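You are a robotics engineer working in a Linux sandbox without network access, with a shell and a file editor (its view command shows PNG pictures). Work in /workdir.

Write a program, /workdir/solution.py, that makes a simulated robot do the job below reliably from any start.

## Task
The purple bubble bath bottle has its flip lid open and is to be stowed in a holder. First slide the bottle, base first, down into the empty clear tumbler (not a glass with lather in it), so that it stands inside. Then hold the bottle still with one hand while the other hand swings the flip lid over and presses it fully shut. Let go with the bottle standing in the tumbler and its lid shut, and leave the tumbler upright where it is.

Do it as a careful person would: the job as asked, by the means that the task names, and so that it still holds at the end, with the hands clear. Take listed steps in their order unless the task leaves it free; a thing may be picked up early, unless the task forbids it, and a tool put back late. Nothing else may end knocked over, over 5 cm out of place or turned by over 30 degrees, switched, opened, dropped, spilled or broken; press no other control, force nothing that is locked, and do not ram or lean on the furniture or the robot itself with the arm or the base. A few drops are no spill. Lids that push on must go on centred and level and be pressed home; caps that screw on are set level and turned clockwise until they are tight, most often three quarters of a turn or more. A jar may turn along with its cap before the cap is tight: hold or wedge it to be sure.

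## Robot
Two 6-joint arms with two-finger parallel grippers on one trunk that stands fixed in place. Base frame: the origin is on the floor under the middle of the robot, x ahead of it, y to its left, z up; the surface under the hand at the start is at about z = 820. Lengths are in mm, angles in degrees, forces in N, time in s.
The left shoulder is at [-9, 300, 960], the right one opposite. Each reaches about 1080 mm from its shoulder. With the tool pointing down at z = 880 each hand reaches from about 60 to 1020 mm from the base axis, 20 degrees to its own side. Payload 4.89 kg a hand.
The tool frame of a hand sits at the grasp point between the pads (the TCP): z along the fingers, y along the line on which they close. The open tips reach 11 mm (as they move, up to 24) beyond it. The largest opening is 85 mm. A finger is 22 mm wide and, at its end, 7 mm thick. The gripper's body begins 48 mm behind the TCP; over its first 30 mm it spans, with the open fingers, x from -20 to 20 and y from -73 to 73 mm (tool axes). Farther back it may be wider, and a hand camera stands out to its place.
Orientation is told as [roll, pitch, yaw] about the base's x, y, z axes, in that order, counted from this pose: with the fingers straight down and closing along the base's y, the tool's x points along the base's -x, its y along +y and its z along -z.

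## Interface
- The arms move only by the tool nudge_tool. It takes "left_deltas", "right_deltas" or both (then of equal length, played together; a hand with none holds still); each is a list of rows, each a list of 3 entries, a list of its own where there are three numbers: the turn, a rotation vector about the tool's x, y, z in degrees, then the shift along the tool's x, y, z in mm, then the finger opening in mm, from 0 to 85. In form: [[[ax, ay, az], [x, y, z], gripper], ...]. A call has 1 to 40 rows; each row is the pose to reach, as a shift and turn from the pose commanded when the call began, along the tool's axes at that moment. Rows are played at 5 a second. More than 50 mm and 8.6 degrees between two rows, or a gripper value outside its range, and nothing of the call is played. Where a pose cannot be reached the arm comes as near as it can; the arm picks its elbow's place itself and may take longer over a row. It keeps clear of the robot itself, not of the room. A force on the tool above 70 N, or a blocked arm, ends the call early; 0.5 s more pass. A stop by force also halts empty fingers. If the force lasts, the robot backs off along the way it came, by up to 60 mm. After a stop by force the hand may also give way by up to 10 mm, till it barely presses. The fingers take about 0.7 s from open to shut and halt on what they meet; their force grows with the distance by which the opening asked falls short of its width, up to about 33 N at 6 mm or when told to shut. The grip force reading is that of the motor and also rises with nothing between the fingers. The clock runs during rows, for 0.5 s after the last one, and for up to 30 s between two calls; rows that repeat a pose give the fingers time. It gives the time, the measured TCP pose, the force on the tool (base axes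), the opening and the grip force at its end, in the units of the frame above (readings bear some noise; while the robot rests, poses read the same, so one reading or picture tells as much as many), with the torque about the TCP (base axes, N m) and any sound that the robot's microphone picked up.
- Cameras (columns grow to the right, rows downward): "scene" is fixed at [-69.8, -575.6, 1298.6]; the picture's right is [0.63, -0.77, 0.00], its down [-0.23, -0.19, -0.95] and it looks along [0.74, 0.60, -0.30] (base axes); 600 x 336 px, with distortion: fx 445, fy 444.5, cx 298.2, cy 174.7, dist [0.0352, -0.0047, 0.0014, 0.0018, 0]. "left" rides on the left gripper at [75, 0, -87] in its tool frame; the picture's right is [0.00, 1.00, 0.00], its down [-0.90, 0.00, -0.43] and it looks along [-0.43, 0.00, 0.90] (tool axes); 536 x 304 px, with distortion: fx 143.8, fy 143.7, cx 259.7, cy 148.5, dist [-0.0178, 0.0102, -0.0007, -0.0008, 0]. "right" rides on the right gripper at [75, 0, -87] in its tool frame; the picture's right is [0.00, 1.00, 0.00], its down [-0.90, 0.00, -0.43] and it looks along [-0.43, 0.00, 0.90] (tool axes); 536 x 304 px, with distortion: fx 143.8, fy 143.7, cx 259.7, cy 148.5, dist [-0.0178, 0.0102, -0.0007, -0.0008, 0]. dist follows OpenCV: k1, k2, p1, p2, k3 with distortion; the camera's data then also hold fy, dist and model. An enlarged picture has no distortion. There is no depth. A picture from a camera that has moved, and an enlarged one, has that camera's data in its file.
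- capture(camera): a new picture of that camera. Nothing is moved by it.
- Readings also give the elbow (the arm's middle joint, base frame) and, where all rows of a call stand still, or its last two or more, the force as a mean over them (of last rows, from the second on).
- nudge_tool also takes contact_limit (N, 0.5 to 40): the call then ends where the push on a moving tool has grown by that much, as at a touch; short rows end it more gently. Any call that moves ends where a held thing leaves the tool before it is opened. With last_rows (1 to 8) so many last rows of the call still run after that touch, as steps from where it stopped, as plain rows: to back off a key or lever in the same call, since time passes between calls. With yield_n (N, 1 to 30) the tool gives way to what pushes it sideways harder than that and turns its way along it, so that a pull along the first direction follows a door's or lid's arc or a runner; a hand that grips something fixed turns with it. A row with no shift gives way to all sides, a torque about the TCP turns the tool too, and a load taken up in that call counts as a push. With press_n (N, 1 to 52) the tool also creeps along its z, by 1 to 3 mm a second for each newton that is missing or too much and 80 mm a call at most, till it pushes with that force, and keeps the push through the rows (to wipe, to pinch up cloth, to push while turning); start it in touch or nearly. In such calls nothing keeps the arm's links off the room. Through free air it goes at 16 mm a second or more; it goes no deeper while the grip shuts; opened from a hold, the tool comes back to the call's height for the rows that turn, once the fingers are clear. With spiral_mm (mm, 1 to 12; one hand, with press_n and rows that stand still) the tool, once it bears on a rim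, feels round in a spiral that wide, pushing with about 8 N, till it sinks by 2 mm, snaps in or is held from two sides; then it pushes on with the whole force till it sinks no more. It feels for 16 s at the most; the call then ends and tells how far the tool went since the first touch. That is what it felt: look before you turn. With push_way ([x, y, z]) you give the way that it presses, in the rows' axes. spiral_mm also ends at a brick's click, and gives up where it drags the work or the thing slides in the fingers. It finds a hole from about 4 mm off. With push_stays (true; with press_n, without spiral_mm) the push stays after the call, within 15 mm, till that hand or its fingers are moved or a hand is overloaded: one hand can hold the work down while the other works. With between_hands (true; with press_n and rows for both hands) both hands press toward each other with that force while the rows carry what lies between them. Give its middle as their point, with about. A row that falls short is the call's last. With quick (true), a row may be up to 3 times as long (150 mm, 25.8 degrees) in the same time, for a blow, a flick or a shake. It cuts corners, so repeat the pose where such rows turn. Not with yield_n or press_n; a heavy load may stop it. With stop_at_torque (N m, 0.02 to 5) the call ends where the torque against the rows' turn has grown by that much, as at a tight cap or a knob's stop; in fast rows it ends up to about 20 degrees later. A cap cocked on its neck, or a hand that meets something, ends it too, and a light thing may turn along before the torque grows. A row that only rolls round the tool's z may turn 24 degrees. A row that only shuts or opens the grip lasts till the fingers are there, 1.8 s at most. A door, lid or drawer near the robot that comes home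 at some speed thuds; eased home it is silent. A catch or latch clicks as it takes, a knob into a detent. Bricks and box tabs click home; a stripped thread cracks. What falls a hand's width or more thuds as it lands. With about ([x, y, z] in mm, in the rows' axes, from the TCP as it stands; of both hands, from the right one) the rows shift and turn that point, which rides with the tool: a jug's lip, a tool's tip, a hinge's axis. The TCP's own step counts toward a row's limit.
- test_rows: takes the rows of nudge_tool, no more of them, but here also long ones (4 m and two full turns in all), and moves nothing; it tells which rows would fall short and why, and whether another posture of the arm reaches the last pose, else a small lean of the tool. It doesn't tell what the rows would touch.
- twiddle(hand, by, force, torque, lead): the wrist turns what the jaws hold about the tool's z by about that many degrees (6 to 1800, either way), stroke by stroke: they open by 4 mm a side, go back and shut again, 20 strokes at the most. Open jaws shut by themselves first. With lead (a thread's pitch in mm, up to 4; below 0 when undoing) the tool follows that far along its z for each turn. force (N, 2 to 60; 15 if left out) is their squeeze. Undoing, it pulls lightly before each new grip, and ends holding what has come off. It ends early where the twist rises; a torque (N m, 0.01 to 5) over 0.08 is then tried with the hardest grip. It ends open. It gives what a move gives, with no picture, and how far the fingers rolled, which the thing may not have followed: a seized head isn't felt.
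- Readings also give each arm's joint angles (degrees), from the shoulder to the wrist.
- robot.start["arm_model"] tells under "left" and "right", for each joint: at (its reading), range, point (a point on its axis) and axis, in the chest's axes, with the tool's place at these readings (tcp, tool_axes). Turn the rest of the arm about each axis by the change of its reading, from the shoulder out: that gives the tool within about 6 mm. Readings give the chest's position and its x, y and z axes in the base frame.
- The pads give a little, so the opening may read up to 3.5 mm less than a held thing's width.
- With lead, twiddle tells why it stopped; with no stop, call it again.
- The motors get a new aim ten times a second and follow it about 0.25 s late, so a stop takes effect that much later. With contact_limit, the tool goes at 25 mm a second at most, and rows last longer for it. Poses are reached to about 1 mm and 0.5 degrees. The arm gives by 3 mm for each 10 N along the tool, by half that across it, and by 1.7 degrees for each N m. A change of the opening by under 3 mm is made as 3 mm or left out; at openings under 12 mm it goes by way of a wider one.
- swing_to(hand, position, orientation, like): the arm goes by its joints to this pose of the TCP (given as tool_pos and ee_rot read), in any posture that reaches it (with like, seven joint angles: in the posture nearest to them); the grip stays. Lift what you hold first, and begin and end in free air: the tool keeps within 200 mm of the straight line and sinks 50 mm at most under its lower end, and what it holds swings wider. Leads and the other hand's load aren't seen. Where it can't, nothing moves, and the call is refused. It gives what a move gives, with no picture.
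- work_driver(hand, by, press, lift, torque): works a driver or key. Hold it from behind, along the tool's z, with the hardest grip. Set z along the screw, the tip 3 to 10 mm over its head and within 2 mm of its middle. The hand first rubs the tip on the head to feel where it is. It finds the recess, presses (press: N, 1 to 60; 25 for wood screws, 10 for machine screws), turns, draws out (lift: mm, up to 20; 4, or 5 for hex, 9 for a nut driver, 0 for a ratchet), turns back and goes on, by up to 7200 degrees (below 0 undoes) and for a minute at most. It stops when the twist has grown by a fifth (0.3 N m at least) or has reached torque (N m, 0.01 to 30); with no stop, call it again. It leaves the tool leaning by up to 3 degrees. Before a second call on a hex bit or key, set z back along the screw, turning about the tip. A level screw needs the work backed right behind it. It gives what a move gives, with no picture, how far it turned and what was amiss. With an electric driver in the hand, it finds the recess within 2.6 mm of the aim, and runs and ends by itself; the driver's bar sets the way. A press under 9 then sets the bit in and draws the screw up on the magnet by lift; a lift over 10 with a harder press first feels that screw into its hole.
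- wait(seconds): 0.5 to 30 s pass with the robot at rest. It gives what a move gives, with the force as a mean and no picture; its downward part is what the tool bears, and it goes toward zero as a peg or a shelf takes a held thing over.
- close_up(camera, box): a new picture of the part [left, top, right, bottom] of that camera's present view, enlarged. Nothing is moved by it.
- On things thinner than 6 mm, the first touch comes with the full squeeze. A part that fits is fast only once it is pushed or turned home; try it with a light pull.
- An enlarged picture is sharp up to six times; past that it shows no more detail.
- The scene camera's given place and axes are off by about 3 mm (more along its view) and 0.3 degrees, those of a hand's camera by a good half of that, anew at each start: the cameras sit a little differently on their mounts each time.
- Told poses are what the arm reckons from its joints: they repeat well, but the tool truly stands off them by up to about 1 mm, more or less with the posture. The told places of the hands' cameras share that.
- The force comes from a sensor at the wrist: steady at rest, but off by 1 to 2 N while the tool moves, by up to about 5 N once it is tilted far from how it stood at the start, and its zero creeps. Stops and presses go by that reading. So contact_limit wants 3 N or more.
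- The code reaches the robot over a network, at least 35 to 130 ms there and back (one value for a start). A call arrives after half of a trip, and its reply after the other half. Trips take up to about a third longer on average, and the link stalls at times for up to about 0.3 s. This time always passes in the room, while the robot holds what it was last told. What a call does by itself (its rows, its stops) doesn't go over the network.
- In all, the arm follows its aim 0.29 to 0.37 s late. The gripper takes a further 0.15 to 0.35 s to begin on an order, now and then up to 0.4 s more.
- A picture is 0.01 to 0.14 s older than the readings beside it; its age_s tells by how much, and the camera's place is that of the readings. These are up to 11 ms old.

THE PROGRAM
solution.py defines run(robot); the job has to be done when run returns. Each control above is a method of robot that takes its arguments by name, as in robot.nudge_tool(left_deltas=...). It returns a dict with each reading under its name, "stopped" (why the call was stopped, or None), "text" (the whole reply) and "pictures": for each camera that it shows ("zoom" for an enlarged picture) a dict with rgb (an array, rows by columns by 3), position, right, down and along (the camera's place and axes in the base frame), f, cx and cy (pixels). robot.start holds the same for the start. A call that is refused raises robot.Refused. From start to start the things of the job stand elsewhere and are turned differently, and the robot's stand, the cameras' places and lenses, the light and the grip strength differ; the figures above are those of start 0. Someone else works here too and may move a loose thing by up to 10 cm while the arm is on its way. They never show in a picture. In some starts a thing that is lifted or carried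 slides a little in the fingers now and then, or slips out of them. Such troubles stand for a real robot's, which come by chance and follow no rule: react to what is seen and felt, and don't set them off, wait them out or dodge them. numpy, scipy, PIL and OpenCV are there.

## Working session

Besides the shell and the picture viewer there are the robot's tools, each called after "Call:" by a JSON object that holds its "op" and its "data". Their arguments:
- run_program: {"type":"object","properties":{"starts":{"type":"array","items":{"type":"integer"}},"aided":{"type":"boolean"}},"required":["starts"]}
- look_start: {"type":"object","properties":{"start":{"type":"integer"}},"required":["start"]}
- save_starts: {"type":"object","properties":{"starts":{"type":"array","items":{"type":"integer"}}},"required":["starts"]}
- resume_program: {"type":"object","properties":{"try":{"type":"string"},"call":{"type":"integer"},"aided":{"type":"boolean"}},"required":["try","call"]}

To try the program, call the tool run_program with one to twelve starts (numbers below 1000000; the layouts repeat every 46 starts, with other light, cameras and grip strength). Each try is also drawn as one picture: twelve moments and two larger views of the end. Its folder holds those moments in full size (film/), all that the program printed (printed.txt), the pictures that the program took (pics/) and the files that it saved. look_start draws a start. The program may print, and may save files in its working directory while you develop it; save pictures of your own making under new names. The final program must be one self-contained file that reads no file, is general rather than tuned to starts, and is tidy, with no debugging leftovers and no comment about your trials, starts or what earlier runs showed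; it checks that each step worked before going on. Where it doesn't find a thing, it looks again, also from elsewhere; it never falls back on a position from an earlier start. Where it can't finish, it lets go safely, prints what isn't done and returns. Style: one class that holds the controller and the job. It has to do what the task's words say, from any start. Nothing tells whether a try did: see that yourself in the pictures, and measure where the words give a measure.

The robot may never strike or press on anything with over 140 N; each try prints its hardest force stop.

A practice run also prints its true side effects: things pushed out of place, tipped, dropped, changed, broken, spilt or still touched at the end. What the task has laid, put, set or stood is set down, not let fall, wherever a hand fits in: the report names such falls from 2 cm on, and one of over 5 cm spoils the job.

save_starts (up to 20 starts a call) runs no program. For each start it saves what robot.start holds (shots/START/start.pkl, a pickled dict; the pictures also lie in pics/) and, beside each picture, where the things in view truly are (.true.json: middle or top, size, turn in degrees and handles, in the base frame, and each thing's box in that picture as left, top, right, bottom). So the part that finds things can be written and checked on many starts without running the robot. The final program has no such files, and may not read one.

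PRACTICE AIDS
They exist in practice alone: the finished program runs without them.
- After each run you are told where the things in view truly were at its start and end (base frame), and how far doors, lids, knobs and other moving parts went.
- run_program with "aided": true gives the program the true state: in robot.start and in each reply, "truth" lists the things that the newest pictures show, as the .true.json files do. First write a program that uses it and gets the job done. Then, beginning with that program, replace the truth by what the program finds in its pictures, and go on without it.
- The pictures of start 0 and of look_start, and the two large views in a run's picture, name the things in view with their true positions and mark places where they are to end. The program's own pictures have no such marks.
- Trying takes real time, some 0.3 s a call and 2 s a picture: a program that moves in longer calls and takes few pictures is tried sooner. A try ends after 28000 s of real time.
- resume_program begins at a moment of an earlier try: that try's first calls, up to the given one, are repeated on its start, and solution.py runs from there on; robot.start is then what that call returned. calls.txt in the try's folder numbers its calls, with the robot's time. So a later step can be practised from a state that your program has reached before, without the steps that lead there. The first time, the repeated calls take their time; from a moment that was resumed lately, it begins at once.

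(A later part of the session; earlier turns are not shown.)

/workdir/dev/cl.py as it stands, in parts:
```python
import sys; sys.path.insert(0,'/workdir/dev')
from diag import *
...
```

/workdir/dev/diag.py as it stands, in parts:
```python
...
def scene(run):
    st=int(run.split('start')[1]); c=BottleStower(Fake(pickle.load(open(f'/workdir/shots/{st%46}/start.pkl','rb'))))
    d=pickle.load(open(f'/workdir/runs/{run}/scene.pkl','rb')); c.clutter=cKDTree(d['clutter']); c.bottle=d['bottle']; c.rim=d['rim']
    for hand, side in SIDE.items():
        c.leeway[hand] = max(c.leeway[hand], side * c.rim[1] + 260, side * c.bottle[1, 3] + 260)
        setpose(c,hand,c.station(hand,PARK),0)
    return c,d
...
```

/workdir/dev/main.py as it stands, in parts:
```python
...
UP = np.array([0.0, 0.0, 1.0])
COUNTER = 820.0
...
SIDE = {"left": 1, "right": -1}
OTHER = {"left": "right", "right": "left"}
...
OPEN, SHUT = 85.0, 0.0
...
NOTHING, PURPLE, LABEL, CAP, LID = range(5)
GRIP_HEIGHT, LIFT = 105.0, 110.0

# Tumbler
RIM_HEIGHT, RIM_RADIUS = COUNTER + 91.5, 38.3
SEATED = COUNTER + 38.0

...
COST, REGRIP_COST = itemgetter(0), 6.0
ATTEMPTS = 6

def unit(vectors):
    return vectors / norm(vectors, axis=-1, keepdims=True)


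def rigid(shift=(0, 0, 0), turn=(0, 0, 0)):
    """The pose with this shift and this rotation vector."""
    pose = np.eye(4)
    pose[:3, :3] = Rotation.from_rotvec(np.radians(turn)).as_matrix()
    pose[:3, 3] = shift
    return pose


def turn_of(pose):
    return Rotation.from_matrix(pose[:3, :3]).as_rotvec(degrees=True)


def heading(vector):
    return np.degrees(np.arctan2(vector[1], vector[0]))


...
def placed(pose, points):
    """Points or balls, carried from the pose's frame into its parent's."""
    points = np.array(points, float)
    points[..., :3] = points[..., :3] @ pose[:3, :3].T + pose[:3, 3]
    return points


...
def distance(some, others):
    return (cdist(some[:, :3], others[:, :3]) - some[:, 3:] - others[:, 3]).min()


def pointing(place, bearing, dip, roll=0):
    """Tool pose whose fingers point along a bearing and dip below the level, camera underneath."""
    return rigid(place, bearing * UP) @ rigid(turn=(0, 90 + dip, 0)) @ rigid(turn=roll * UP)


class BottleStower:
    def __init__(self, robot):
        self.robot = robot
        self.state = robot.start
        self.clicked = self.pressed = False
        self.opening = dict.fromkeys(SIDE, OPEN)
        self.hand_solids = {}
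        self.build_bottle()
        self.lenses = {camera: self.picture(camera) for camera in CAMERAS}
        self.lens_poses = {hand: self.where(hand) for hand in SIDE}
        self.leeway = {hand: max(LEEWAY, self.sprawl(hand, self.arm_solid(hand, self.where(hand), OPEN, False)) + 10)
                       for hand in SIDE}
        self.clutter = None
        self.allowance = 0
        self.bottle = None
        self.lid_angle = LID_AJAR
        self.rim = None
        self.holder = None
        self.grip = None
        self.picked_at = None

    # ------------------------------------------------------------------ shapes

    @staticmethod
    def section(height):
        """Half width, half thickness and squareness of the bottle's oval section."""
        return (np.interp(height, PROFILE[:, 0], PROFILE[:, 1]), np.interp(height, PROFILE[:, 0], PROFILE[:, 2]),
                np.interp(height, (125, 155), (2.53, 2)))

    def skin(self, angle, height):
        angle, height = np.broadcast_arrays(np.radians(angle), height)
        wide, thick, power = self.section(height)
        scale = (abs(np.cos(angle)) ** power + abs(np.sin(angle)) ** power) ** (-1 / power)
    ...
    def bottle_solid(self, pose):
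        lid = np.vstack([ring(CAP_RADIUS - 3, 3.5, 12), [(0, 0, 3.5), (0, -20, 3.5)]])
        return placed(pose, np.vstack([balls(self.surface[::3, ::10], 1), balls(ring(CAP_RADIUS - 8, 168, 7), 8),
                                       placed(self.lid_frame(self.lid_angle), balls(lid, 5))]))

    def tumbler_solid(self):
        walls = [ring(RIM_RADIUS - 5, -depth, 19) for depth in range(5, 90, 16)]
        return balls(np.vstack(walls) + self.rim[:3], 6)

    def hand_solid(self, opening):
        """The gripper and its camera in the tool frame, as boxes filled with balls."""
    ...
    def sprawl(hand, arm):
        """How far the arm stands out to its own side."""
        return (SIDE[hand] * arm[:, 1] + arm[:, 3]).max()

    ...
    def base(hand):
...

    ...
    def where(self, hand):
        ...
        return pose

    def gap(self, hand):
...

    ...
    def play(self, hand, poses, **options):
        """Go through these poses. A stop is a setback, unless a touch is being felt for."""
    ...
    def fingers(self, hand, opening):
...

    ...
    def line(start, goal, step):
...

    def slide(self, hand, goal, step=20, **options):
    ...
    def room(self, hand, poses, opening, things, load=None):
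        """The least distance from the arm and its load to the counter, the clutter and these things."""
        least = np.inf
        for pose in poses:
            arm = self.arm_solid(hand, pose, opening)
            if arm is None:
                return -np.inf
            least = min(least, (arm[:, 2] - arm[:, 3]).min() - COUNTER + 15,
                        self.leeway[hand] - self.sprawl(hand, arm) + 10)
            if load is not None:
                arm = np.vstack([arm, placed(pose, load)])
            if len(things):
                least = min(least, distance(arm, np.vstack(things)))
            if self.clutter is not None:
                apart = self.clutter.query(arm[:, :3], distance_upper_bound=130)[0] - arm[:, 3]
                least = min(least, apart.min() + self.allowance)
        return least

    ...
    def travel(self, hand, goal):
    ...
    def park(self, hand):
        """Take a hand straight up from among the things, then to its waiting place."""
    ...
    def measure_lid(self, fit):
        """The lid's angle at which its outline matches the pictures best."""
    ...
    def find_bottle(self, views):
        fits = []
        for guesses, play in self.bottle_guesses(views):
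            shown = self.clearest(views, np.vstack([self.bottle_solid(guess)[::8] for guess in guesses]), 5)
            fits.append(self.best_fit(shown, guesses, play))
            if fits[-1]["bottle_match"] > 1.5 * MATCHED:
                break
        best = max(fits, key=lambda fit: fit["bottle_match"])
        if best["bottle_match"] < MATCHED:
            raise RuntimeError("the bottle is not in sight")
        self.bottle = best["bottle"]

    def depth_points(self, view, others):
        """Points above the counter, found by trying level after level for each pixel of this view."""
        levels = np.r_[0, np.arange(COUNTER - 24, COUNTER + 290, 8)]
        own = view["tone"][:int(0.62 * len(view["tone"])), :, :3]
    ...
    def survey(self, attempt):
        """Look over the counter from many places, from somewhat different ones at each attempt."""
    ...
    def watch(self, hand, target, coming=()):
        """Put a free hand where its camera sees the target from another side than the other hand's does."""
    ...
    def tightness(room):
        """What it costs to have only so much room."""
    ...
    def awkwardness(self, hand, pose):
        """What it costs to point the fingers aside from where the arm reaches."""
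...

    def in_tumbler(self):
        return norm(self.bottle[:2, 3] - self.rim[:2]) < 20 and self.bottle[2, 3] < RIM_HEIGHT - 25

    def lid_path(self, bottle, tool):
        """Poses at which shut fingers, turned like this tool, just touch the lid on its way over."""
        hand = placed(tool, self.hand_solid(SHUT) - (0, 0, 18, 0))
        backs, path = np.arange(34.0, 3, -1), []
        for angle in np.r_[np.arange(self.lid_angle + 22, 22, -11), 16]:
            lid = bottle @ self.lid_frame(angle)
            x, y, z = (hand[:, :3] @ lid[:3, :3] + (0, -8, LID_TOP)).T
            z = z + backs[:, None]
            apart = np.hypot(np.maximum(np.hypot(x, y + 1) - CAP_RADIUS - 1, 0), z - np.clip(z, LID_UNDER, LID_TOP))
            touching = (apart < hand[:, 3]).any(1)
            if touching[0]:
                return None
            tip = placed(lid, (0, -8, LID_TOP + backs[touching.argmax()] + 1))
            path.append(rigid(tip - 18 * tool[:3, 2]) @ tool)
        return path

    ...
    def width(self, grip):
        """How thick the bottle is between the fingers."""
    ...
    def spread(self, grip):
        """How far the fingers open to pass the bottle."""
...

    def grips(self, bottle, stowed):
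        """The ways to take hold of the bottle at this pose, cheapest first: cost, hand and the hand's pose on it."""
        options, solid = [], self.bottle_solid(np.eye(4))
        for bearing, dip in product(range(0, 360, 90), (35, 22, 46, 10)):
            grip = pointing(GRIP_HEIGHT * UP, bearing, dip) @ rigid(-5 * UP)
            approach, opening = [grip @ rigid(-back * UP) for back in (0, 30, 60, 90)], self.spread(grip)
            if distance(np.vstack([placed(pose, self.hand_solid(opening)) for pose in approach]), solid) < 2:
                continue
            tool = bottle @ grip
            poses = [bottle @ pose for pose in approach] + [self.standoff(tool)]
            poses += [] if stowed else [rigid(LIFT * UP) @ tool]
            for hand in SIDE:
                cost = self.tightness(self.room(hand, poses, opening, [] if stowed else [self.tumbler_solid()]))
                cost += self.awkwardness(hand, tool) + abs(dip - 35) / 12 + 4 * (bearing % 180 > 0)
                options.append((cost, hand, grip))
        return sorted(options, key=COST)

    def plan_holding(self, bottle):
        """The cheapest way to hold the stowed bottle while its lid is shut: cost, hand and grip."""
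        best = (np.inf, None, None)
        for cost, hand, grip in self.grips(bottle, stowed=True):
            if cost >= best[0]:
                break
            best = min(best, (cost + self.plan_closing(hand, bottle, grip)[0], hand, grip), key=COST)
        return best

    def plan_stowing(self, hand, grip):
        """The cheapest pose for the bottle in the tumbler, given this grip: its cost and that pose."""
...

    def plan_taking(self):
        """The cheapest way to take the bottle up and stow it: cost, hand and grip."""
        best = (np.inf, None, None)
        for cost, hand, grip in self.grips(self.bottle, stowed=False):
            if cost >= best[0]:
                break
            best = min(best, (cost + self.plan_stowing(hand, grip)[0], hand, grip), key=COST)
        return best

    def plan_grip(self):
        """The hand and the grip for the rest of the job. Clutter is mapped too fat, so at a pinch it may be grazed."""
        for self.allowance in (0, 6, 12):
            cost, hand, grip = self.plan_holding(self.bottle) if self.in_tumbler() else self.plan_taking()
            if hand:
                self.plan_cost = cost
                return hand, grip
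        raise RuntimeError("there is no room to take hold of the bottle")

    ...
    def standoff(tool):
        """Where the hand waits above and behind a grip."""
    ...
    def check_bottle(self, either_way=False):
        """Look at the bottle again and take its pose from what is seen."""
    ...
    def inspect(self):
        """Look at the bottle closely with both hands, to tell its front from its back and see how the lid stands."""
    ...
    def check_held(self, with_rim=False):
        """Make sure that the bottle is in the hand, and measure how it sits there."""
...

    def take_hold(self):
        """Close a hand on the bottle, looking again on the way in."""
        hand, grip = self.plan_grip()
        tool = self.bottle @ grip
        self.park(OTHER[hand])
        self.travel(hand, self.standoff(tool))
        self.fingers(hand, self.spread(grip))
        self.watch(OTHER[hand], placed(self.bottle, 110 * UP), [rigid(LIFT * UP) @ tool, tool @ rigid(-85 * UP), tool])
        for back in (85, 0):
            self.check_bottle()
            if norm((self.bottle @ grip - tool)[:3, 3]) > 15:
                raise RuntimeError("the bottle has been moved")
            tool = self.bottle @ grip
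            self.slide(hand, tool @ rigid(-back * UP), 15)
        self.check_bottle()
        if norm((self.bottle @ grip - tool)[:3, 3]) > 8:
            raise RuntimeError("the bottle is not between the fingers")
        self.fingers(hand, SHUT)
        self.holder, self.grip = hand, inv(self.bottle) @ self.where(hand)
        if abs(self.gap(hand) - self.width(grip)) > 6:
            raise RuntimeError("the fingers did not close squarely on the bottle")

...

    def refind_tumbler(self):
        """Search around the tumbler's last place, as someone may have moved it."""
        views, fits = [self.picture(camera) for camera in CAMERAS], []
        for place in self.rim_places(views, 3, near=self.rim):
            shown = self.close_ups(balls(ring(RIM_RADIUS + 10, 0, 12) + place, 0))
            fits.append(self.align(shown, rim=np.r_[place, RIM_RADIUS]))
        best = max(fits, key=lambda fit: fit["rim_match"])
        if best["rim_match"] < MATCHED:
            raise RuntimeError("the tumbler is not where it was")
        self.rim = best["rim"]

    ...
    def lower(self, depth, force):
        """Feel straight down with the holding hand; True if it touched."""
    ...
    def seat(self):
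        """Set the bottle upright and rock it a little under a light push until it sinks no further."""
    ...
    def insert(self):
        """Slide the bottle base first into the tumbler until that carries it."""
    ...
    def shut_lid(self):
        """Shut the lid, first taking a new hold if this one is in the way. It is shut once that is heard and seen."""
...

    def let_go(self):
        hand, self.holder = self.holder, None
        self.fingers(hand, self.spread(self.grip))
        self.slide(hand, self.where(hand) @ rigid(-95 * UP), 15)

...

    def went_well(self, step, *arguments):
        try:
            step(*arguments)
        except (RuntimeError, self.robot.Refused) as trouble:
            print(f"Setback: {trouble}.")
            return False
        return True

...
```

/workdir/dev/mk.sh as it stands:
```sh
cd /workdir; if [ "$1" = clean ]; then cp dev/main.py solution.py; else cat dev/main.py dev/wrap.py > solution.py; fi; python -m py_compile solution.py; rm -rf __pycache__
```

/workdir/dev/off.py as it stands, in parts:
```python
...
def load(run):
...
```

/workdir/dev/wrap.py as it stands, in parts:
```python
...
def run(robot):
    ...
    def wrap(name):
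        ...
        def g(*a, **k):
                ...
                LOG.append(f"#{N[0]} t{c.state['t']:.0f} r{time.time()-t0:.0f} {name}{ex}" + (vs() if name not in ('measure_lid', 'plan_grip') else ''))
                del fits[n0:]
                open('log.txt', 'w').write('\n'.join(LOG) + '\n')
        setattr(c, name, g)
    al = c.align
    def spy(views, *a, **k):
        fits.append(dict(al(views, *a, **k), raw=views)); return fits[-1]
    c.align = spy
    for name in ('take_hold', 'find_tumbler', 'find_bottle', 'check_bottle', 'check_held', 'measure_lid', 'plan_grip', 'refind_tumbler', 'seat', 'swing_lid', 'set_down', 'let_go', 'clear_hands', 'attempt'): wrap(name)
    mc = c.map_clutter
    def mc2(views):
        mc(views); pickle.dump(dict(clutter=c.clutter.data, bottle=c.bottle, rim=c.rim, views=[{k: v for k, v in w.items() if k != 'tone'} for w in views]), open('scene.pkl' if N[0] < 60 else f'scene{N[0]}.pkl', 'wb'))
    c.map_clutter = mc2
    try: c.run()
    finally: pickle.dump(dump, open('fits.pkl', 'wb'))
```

View /workdir/view/cl.png

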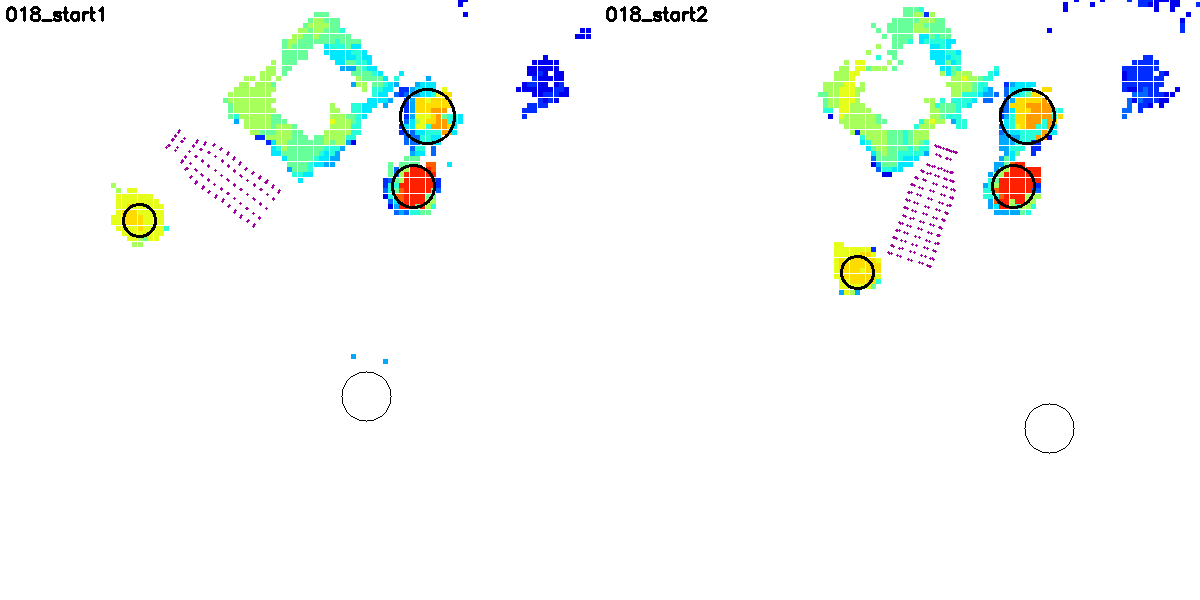

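```bash
cd /workdir && cp dev/main.py dev/main_018.py && cat > dev/ed.py <<'E'
P='/workdir/dev/main.py'
class Ed:
    def __enter__(e): e.s=open(P).read(); return e
    def __exit__(e,t,*a):
        if t is None: open(P,'w').write(e.s)
    def rep(e,old,new,n=1):
        assert e.s.count(old)==n,(e.s.count(old),old)
        e.s=e.s.replace(old,new)
    def between(e,a,b,new):
        i=e.s.index(a); j=e.s.index(b,i); e.s=e.s[:i]+new+e.s[j:]
E
python - <<'E'
import sys; sys.path.insert(0,'/workdir/dev')
from ed import Ed
with Ed() as e:
    e.between('            least = min(least, (arm[:, 2] - arm[:, 3]).min() - COUNTER + 15,','            if len(things):','''            if load is not None:
                arm = np.vstack([arm, placed(pose, load)])
            least = min(least, 4 * ((arm[:, 2] - arm[:, 3]).min() - COUNTER),
                        self.leeway[hand] - self.sprawl(hand, arm) + 10)
''')
    e.rep('''        self.picked_at = None
''','''        self.first_place = self.picked_at = None
        self.way_out = None
''')
    e.between('    def grips(self, bottle, stowed):','    def plan_holding(self, bottle):','''    def grips(self, bottle, shapes=CARRYING_GRIPS, lift=0.0):
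        """The ways to take hold of the bottle at this pose, cheapest first: cost, hand and the hand's pose on it."""
        options, solid = [], self.bottle_solid(np.eye(4))
        things = [] if self.in_tumbler(bottle) else [self.tumbler_solid()]
        for height, bearing, dip, roll in shapes:
            grip = pointing(height * UP, bearing, dip, roll) @ rigid(-5 * UP)
            approach, opening = [grip @ rigid(-back * UP) for back in (0, 30, 60, 90)], self.spread(grip)
            tool = bottle @ grip
            poses = [bottle @ pose for pose in approach] + [self.standoff(tool), rigid(lift * UP) @ tool]
            costs = {hand: self.tightness(self.room(hand, poses, opening, things)) for hand in SIDE}
            if np.isfinite(min(costs.values())) and distance(
                    np.vstack([placed(pose, self.hand_solid(opening)) for pose in approach]), solid) > 2:
                options += [(cost + self.awkwardness(hand, tool) + abs(dip - 35) / 12 + 4 * (bearing % 180 > 0),
                             hand, grip) for hand, cost in costs.items() if np.isfinite(cost)]
        return sorted(options, key=COST)

''')
    e.rep('self.grips(bottle, stowed=True)','self.grips(bottle)')
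    e.rep('''            if arm is None:
                return -np.inf
''','''            if arm is None or least < 0 and not whole:
                return -np.inf
''') if False else None
    e.between('    def in_tumbler(self):','    def lid_path(','''    def in_tumbler(self, bottle):
        return norm(bottle[:2, 3] - self.rim[:2]) < 20 and bottle[2, 3] < RIM_HEIGHT - 25

''')
    e.s=e.s.replace('self.in_tumbler()','self.in_tumbler(self.bottle)')
    e.between('    def plan_taking(self):','    @staticmethod\n    def standoff(tool):','''    def plan_taking(self, bottle, stowing_costs):
        """The cheapest way to take the bottle up from this pose and stow it: cost, hand and grip."""
        best = (np.inf, None, None)
        for cost, hand, grip in self.grips(bottle, lift=LIFT):
            if cost >= best[0]:
                break
            key = (hand, grip.tobytes())
            if key not in stowing_costs:
                stowing_costs[key] = self.plan_stowing(hand, grip)[0]
            best = min(best, (cost + stowing_costs[key], hand, grip), key=COST)
        return best

    def drag_ways(self):
        """Free ways to slide and turn the bottle, as lists of motions; they keep to where the counter is known."""
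        middle, solid = placed(self.bottle, 90 * UP), self.bottle_solid(self.bottle)[::3]

        def clearance(motion):
            moved = placed(motion, solid)
            return min(self.clutter.query(moved[:, :3])[0].min(), distance(moved, self.tumbler_solid()) - 10)

        needed, along = min(clearance(np.eye(4)), 20) - 4, unit(self.rim[:2] - self.first_place)
        spots = [middle[:2]] + [self.rim[:2] - back * along + aside * along[::-1] * (1, -1) for aside in (-50, 0, 50)
                                for back in np.arange(140, norm(self.rim[:2] - self.first_place) + 90, 70)]
        for spot, turn in product(spots, range(-120, 121, 30)):
            goal = rigid((*spot, middle[2]), turn * UP)
            for first in (0, 80, -80):
                halfway = rigid(middle + first * self.bottle[:3, 2] * (1, 1, 0))
                poses = (self.line(rigid(middle), halfway, 15) if first else []) + self.line(halfway, goal, 15)
                way = [pose @ rigid(-middle) for pose in poses]
                if all(clearance(motion) >= needed for motion in way[::-2]):
                    yield way
                    break

    def plan_dragging(self, stowing_costs):
        """How to drag the bottle to where it can be taken up, or else nearer: cost, hand, grip and way."""
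        options, best = [], (np.inf, None, None, None)
        grips = self.grips(self.bottle, DRAGGING_GRIPS)
        for way in self.drag_ways() if grips else ():
            goal = way[-1] @ self.bottle
            reach = min(norm((placed(goal, 170 * UP) - self.base(hand))[:2]) for hand in SIDE)
            cost = min(self.plan_taking(goal, stowing_costs)[0], 20 + reach / 20)
            options.append((cost + len(way) / 10, way))
        for cost, way in sorted(options, key=COST):
            for grip_cost, hand, grip in grips:
                if cost + grip_cost >= best[0]:
                    break
                poses = [motion @ self.bottle @ grip for motion in way[::-2]]
                poses.append(poses[0] @ rigid(-95 * UP))
                room = self.room(hand, poses, self.spread(grip), [self.tumbler_solid()])
                best = min(best, (cost + grip_cost + self.tightness(room) / 2, hand, grip, way), key=COST)
        return best

    def plan_grip(self):
        """The hand and the grip to go on with, and a way to drag the bottle along if that has to come first.

        The clutter is mapped somewhat too large, so at a pinch the plan may cut into it a little.
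        """
        for self.allowance in (0, 6, 12):
            way, stowing_costs = None, {}
            if self.in_tumbler(self.bottle):
                cost, hand, grip = self.plan_holding(self.bottle)
            else:
                cost, hand, grip = self.plan_taking(self.bottle, stowing_costs)
                if hand is None:
                    cost, hand, grip, way = self.plan_dragging(stowing_costs)
            if hand:
                self.plan_cost = cost
                return hand, grip, way
        raise RuntimeError("there is no room to take hold of the bottle")

''')
    e.rep('''GRIP_HEIGHT, LIFT = 105.0, 110.0
''','''GRIP_HEIGHT, LIFT = 105.0, 110.0
# Grips in the bottle's frame: height, bearing, dip and roll
CARRYING_GRIPS = tuple(product((GRIP_HEIGHT,), range(0, 360, 90), (35, 22, 46, 10), (0,)))
DRAGGING_GRIPS = tuple(product((35, GRIP_HEIGHT), range(0, 360, 90), (-35, -18, 0, 18, 35), (0, 180)))
''')
    e.rep('''        self.bottle = best["bottle"]

''','''        self.bottle = best["bottle"]
        if self.first_place is None:
            self.first_place = self.bottle[:2, 3]

''')
    e.between('    def take_hold(self):','    def refind_tumbler(self):','''    def close_on(self, hand, grip):
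        """Close a hand on the bottle, looking again on the way in."""
        tool = self.bottle @ grip
        self.park(OTHER[hand])
        self.travel(hand, self.standoff(tool))
        self.fingers(hand, self.spread(grip))
        coming = [rigid(LIFT * UP) @ tool, tool @ rigid(-85 * UP), tool]
        self.watch(OTHER[hand], placed(self.bottle, 110 * UP), coming)
        for back in (85, 0):
            self.check_bottle()
            if norm((self.bottle @ grip - tool)[:3, 3]) > 15:
                raise RuntimeError("the bottle has been moved")
            tool = self.bottle @ grip
            self.way_out = hand, tool @ rigid(-95 * UP), self.spread(grip)
            self.slide(hand, tool @ rigid(-back * UP), 15)
        self.check_bottle()
        if norm((self.bottle @ grip - tool)[:3, 3]) > 8:
            raise RuntimeError("the bottle is not between the fingers")
        self.fingers(hand, SHUT)
        if abs(self.gap(hand) - self.width(grip)) > 6:
            raise RuntimeError("the fingers did not close squarely on the bottle")
        self.holder, self.grip, self.way_out = hand, inv(self.bottle) @ self.where(hand), None
        self.picked_at = placed(self.bottle, 90 * UP)[:2]

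    def take_hold(self):
        """Get a hold on the bottle that serves for the job, dragging it out first if it lies awkwardly."""
        for _ in range(4):
            hand, grip, way = self.plan_grip()
            self.close_on(hand, grip)
            if way is None:
                return
            self.park(OTHER[hand])
            tool = self.where(hand)
            self.play(hand, [rigid(1.5 * UP) @ motion @ tool for motion in way])
            self.let_go()
        raise RuntimeError("the bottle cannot be brought within easy reach")

    def pick_up(self):
        self.slide(self.holder, rigid(LIFT * UP) @ self.where(self.holder), 14)
        self.check_held()
        if self.grip[2, 3] > GRIP_HEIGHT + 42:
            raise RuntimeError("the bottle has slid too far in the fingers")

''')
    e.between('    def let_go(self):','    def went_well(self','''    def back_out(self):
        """Open the hand that is around the bottle and draw it straight back."""
        (hand, pose, opening), self.way_out = self.way_out, None
        self.fingers(hand, opening)
        self.slide(hand, pose, 15)

    def let_go(self):
        hand, self.holder = self.holder, None
        self.way_out = hand, self.where(hand) @ rigid(-95 * UP), self.spread(self.grip)
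        self.back_out()

    def set_down(self):
        """Stand the bottle back on the counter where it was taken, turned so that the hand has room."""
        hand, height = self.holder, max(self.bottle[2, 3] - COUNTER, 20)
        if norm(self.bottle[:2, 3] - self.picked_at) > 40:
            self.park(OTHER[hand])
            height = LIFT
        options = []
        for turn in range(-90, 91, 15):
            tool = rigid((*self.picked_at, COUNTER), (heading(self.bottle[:3, 0]) + turn) * UP) @ self.grip
            poses = [rigid(height * UP) @ tool, tool, tool @ rigid(-95 * UP)]
            room = self.room(hand, poses, self.spread(self.grip), [self.tumbler_solid()])
            options.append((self.tightness(room + 6) + abs(turn) / 8, poses[0]))
        self.travel(hand, min(options, key=COST)[1])
        self.lower(height + 60, 5)

    def clear_hands(self):
        """Put the bottle down safely if it is in the air, let go, and take both arms up."""
        if self.holder and self.gap(self.holder) < 25:
            self.holder = self.bottle = None
        if self.holder:
            if not self.in_tumbler(self.bottle) and self.bottle_solid(self.bottle)[:, 2].min() > COUNTER + 12:
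                self.set_down()
            self.let_go()
        if self.way_out:
            self.back_out()
        for hand in sorted(SIDE, key=lambda hand: -self.where(hand)[2, 3]):
            self.park(hand)

    def stowed(self):
        return self.bottle is not None and self.in_tumbler(self.bottle) and self.bottle[2, 2] > np.cos(np.radians(9))

    def finished(self):
        return self.stowed() and self.pressed and self.lid_angle <= 5

    def attempt(self, number):
        """Go on with the job from wherever it stands."""
        if not self.holder:
            self.survey(number)
            self.inspect()
            if self.finished():
                return
            self.take_hold()
            if not self.in_tumbler(self.bottle):
                self.pick_up()
        if not self.in_tumbler(self.bottle):
            self.insert()
        self.seat()
        self.shut_lid()
        self.let_go()
        self.lid_angle = self.measure_lid(self.check_bottle())
        if not self.finished():
            raise RuntimeError("the bottle does not stand shut in the tumbler")

''')
    e.rep('''        if self.bottle is None or self.rim is None or not self.in_tumbler(self.bottle):
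''','''        if not self.stowed():
''')
    e.rep('ATTEMPTS = 6','ATTEMPTS = 8')
E
cat > dev/lie.py <<'E'
import sys; sys.path.insert(0,'/workdir/dev')
from cl import *
import glob
def describe(c,h,g,w):
    return f"{h} h{g[2,3]:.0f} b{heading(g[:3,2]):.0f} dip {np.degrees(np.arcsin(-g[2,2])):.0f} cost {c.plan_cost:.1f} allow {c.allowance}"+('' if w is None else f" drag to {placed(w[-1]@c.bottle,90*UP).round()[:2]} turn {turn_of(w[-1])[2]:.0f} n{len(w)}")
def solve(c):
    out=[]
    for k in range(4):
        t=time.time()
        try: h,g,w=c.plan_grip()
        except RuntimeError as e: out.append(f'FAIL {time.time()-t:.0f}s'); return False,out
        out.append(describe(c,h,g,w)+f' {time.time()-t:.0f}s')
        if w is None: return True,out
        c.bottle=w[-1]@c.bottle
    return False,out
if __name__=='__main__':
  for run in ('018_start1','018_start2'):
    c,d=scene(run); c.first_place=c.bottle[:2,3]; f=sorted(glob.glob(f'/workdir/runs/{run}/scene1*.pkl'))[0]; d=pickle.load(open(f,'rb')); c.clutter=cKDTree(d['clutter']); c.rim=d['rim']; c.lid_angle=0
    c.bottle=[x for x in pickle.load(open(f'/workdir/runs/{run}/fits.pkl','rb')) if x['name']=='check_bottle' and x['bottle'][2,2]<.5][0]['bottle']
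    print(run,*solve(c))
E
python dev/lie.py
```

```text
018_start1 True ['left h103 b90 dip -18 cost 21.3 allow 0 drag to [685.  74.] turn 30 n14 8s', 'left h107 b90 dip 22 cost 5.9 allow 0 0s']
018_start2 True ['right h103 b90 dip -18 cost 19.3 allow 0 drag to [ 683. -109.] turn 0 n12 7s', 'right h106 b90 dip 10 cost 7.3 allow 0 0s']
```

```bash
cd /workdir && cat > dev/mc.py <<'E'
import os; os.environ['OMP_NUM_THREADS']='1'; os.environ['OPENBLAS_NUM_THREADS']='1'
import sys; sys.path.insert(0,'/workdir/dev')
from lie import *
seed=int(sys.argv[1]); rng=np.random.default_rng(seed); runs=sorted(glob.glob('/workdir/runs/018_*')+glob.glob('/workdir/runs/019_*'))
for it in range(int(sys.argv[2])):
    run=os.path.basename(runs[rng.integers(len(runs))]); c,d=scene(run); c.first_place=c.bottle[:2,3]; c.lid_angle=0
    while True:
        p=c.first_place+rng.uniform(0,1)*(c.rim[:2]-c.first_place); a=rng.uniform(0,360); u=np.array([np.cos(np.radians(a)),np.sin(np.radians(a))])
        mid=p+rng.uniform(90,170)*u
        B=rigid((*mid,COUNTER+21),(a+90+rng.normal(0,15))*UP)@rigid(turn=(90,0,0))@rigid(-90*UP)@rigid(turn=rng.choice([0,180])*UP)
        s=c.bottle_solid(B)
        if c.clutter.query(s[:,:3])[0].min()>10 and distance(s,c.tumbler_solid())>3 and mid[0]>330: break
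    c.bottle=B; ok,out=solve(c)
    print('OK  ' if ok else 'FAIL',run,mid.round(),round(a),'T',c.rim[:2].round(),out,flush=True)
    if not ok: pickle.dump((run,B),open(f'/tmp/fail_{seed}_{it}.pkl','wb'))
E
(python dev/mc.py 1 70 > /tmp/mc1.txt 2>&1 &) ; (python dev/mc.py 2 70 > /tmp/mc2.txt 2>&1 &) ; python - <<'E'
s=open('/workdir/dev/wrap.py').read()
s=s.replace("""allow {c.allowance}\"""","""allow {c.allowance} h {r[1][2,3]:.0f} drag {None if r[2] is None else (f1(placed(r[2][-1]@c.bottle,90*UP)),round(turn_of(r[2][-1])[2]))}\"""")
s=s.replace("('take_hold', ","('close_on', ")
open('/workdir/dev/wrap.py','w').write(s)
E
sh dev/mk.sh; sed -n 66,73p runs/018_start1/calls.txt;  sed -n 66,73p runs/018_start2/calls.txt
```

```text
66 101.4 s close_up
67 106.5 s nudge_tool
68 108.2 s nudge_tool
69 109.9 s nudge_tool
70 115.2 s nudge_tool
71 116.5 s nudge_tool
72 116.6 s capture
73 116.7 s capture
66 109.5 s nudge_tool
67 111.0 s nudge_tool
68 112.5 s nudge_tool
69 117.9 s nudge_tool
70 119.2 s nudge_tool
71 119.2 s capture
72 119.3 s capture
73 119.4 s capture
```

Call:
{"op": "resume_program", "data": {"try": "018_start1", "call": 71, "aided": true}}

```text
start 1: the program ran to its end; ended at 587 s after 262 calls; force stops 0; side effects: none; picture: runs/019_start1/film.png
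truly, at the start (base frame, mm): bubble bath bottle middle [825.0, 131.0, 908.0], turned -149.0 degrees; spare tumbler middle [559.0, -97.0, 866.0], turned -137.0 degrees; bubble bath bottle flip lid middle [840.0, 105.0, 1014.0], turned to 110.0 degrees (shut 0.0, open 150.0); lid middle [819.0, 241.0, 964.0], turned -135.0 degrees; deodorant can middle [819.0, 241.0, 897.0], turned -135.0 degrees
truly, at the end (base frame, mm): bubble bath bottle middle [558.0, -97.0, 944.0], turned -132.0 degrees; spare tumbler middle [558.0, -97.0, 866.0], turned -139.0 degrees; bubble bath bottle flip lid middle [557.0, -96.0, 1036.0], turned to -0.0 degrees (shut 0.0, open 150.0)
truly, parts that move: bubble bath bottle flip lid turns from 0 (shut) to 150 (open) degrees: 110 at the start, 0 to 110.1 on the way, -0 at the end; wall cabinet mirror door turns from 0 (shut) to 105 (open) degrees: 0 at the start, 0 to 0 on the way, 0 at the end; dish soap pump slides from 0 (shut) to 15 (open) mm: -0 at the start, -0 to -0 on the way, -0 at the end; top right drawer slides from 0 (shut) to 380 (open) mm: 0 at the start, 0 to 0 on the way, 0 at the end; top left drawer slides from 0 (shut) to 380 (open) mm: 0 at the start, 0 to 0 on the way, 0 at the end; brown hair clip wing turns from 0 (shut) to 50 (open) degrees: -0 at the start, -0 to -0 on the way, -0 at the end; middle left drawer slides from 0 (shut) to 380 (open) mm: 0 at the start, 0 to 0 on the way, 0 at the end; middle right drawer slides from 0 (shut) to 380 (open) mm: 0 at the start, 0 to 0 on the way, 0 at the end
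Setback: the left arm was stopped: stopped in row 6 (left hand): the held thing left the tool; the commanded pose is now the measured one.
Setback: the left arm was stopped: stopped in row 7 (left hand): the held thing left the tool; the commanded pose is now the measured one.
Done: the bottle stands in the tumbler with its lid shut.
```

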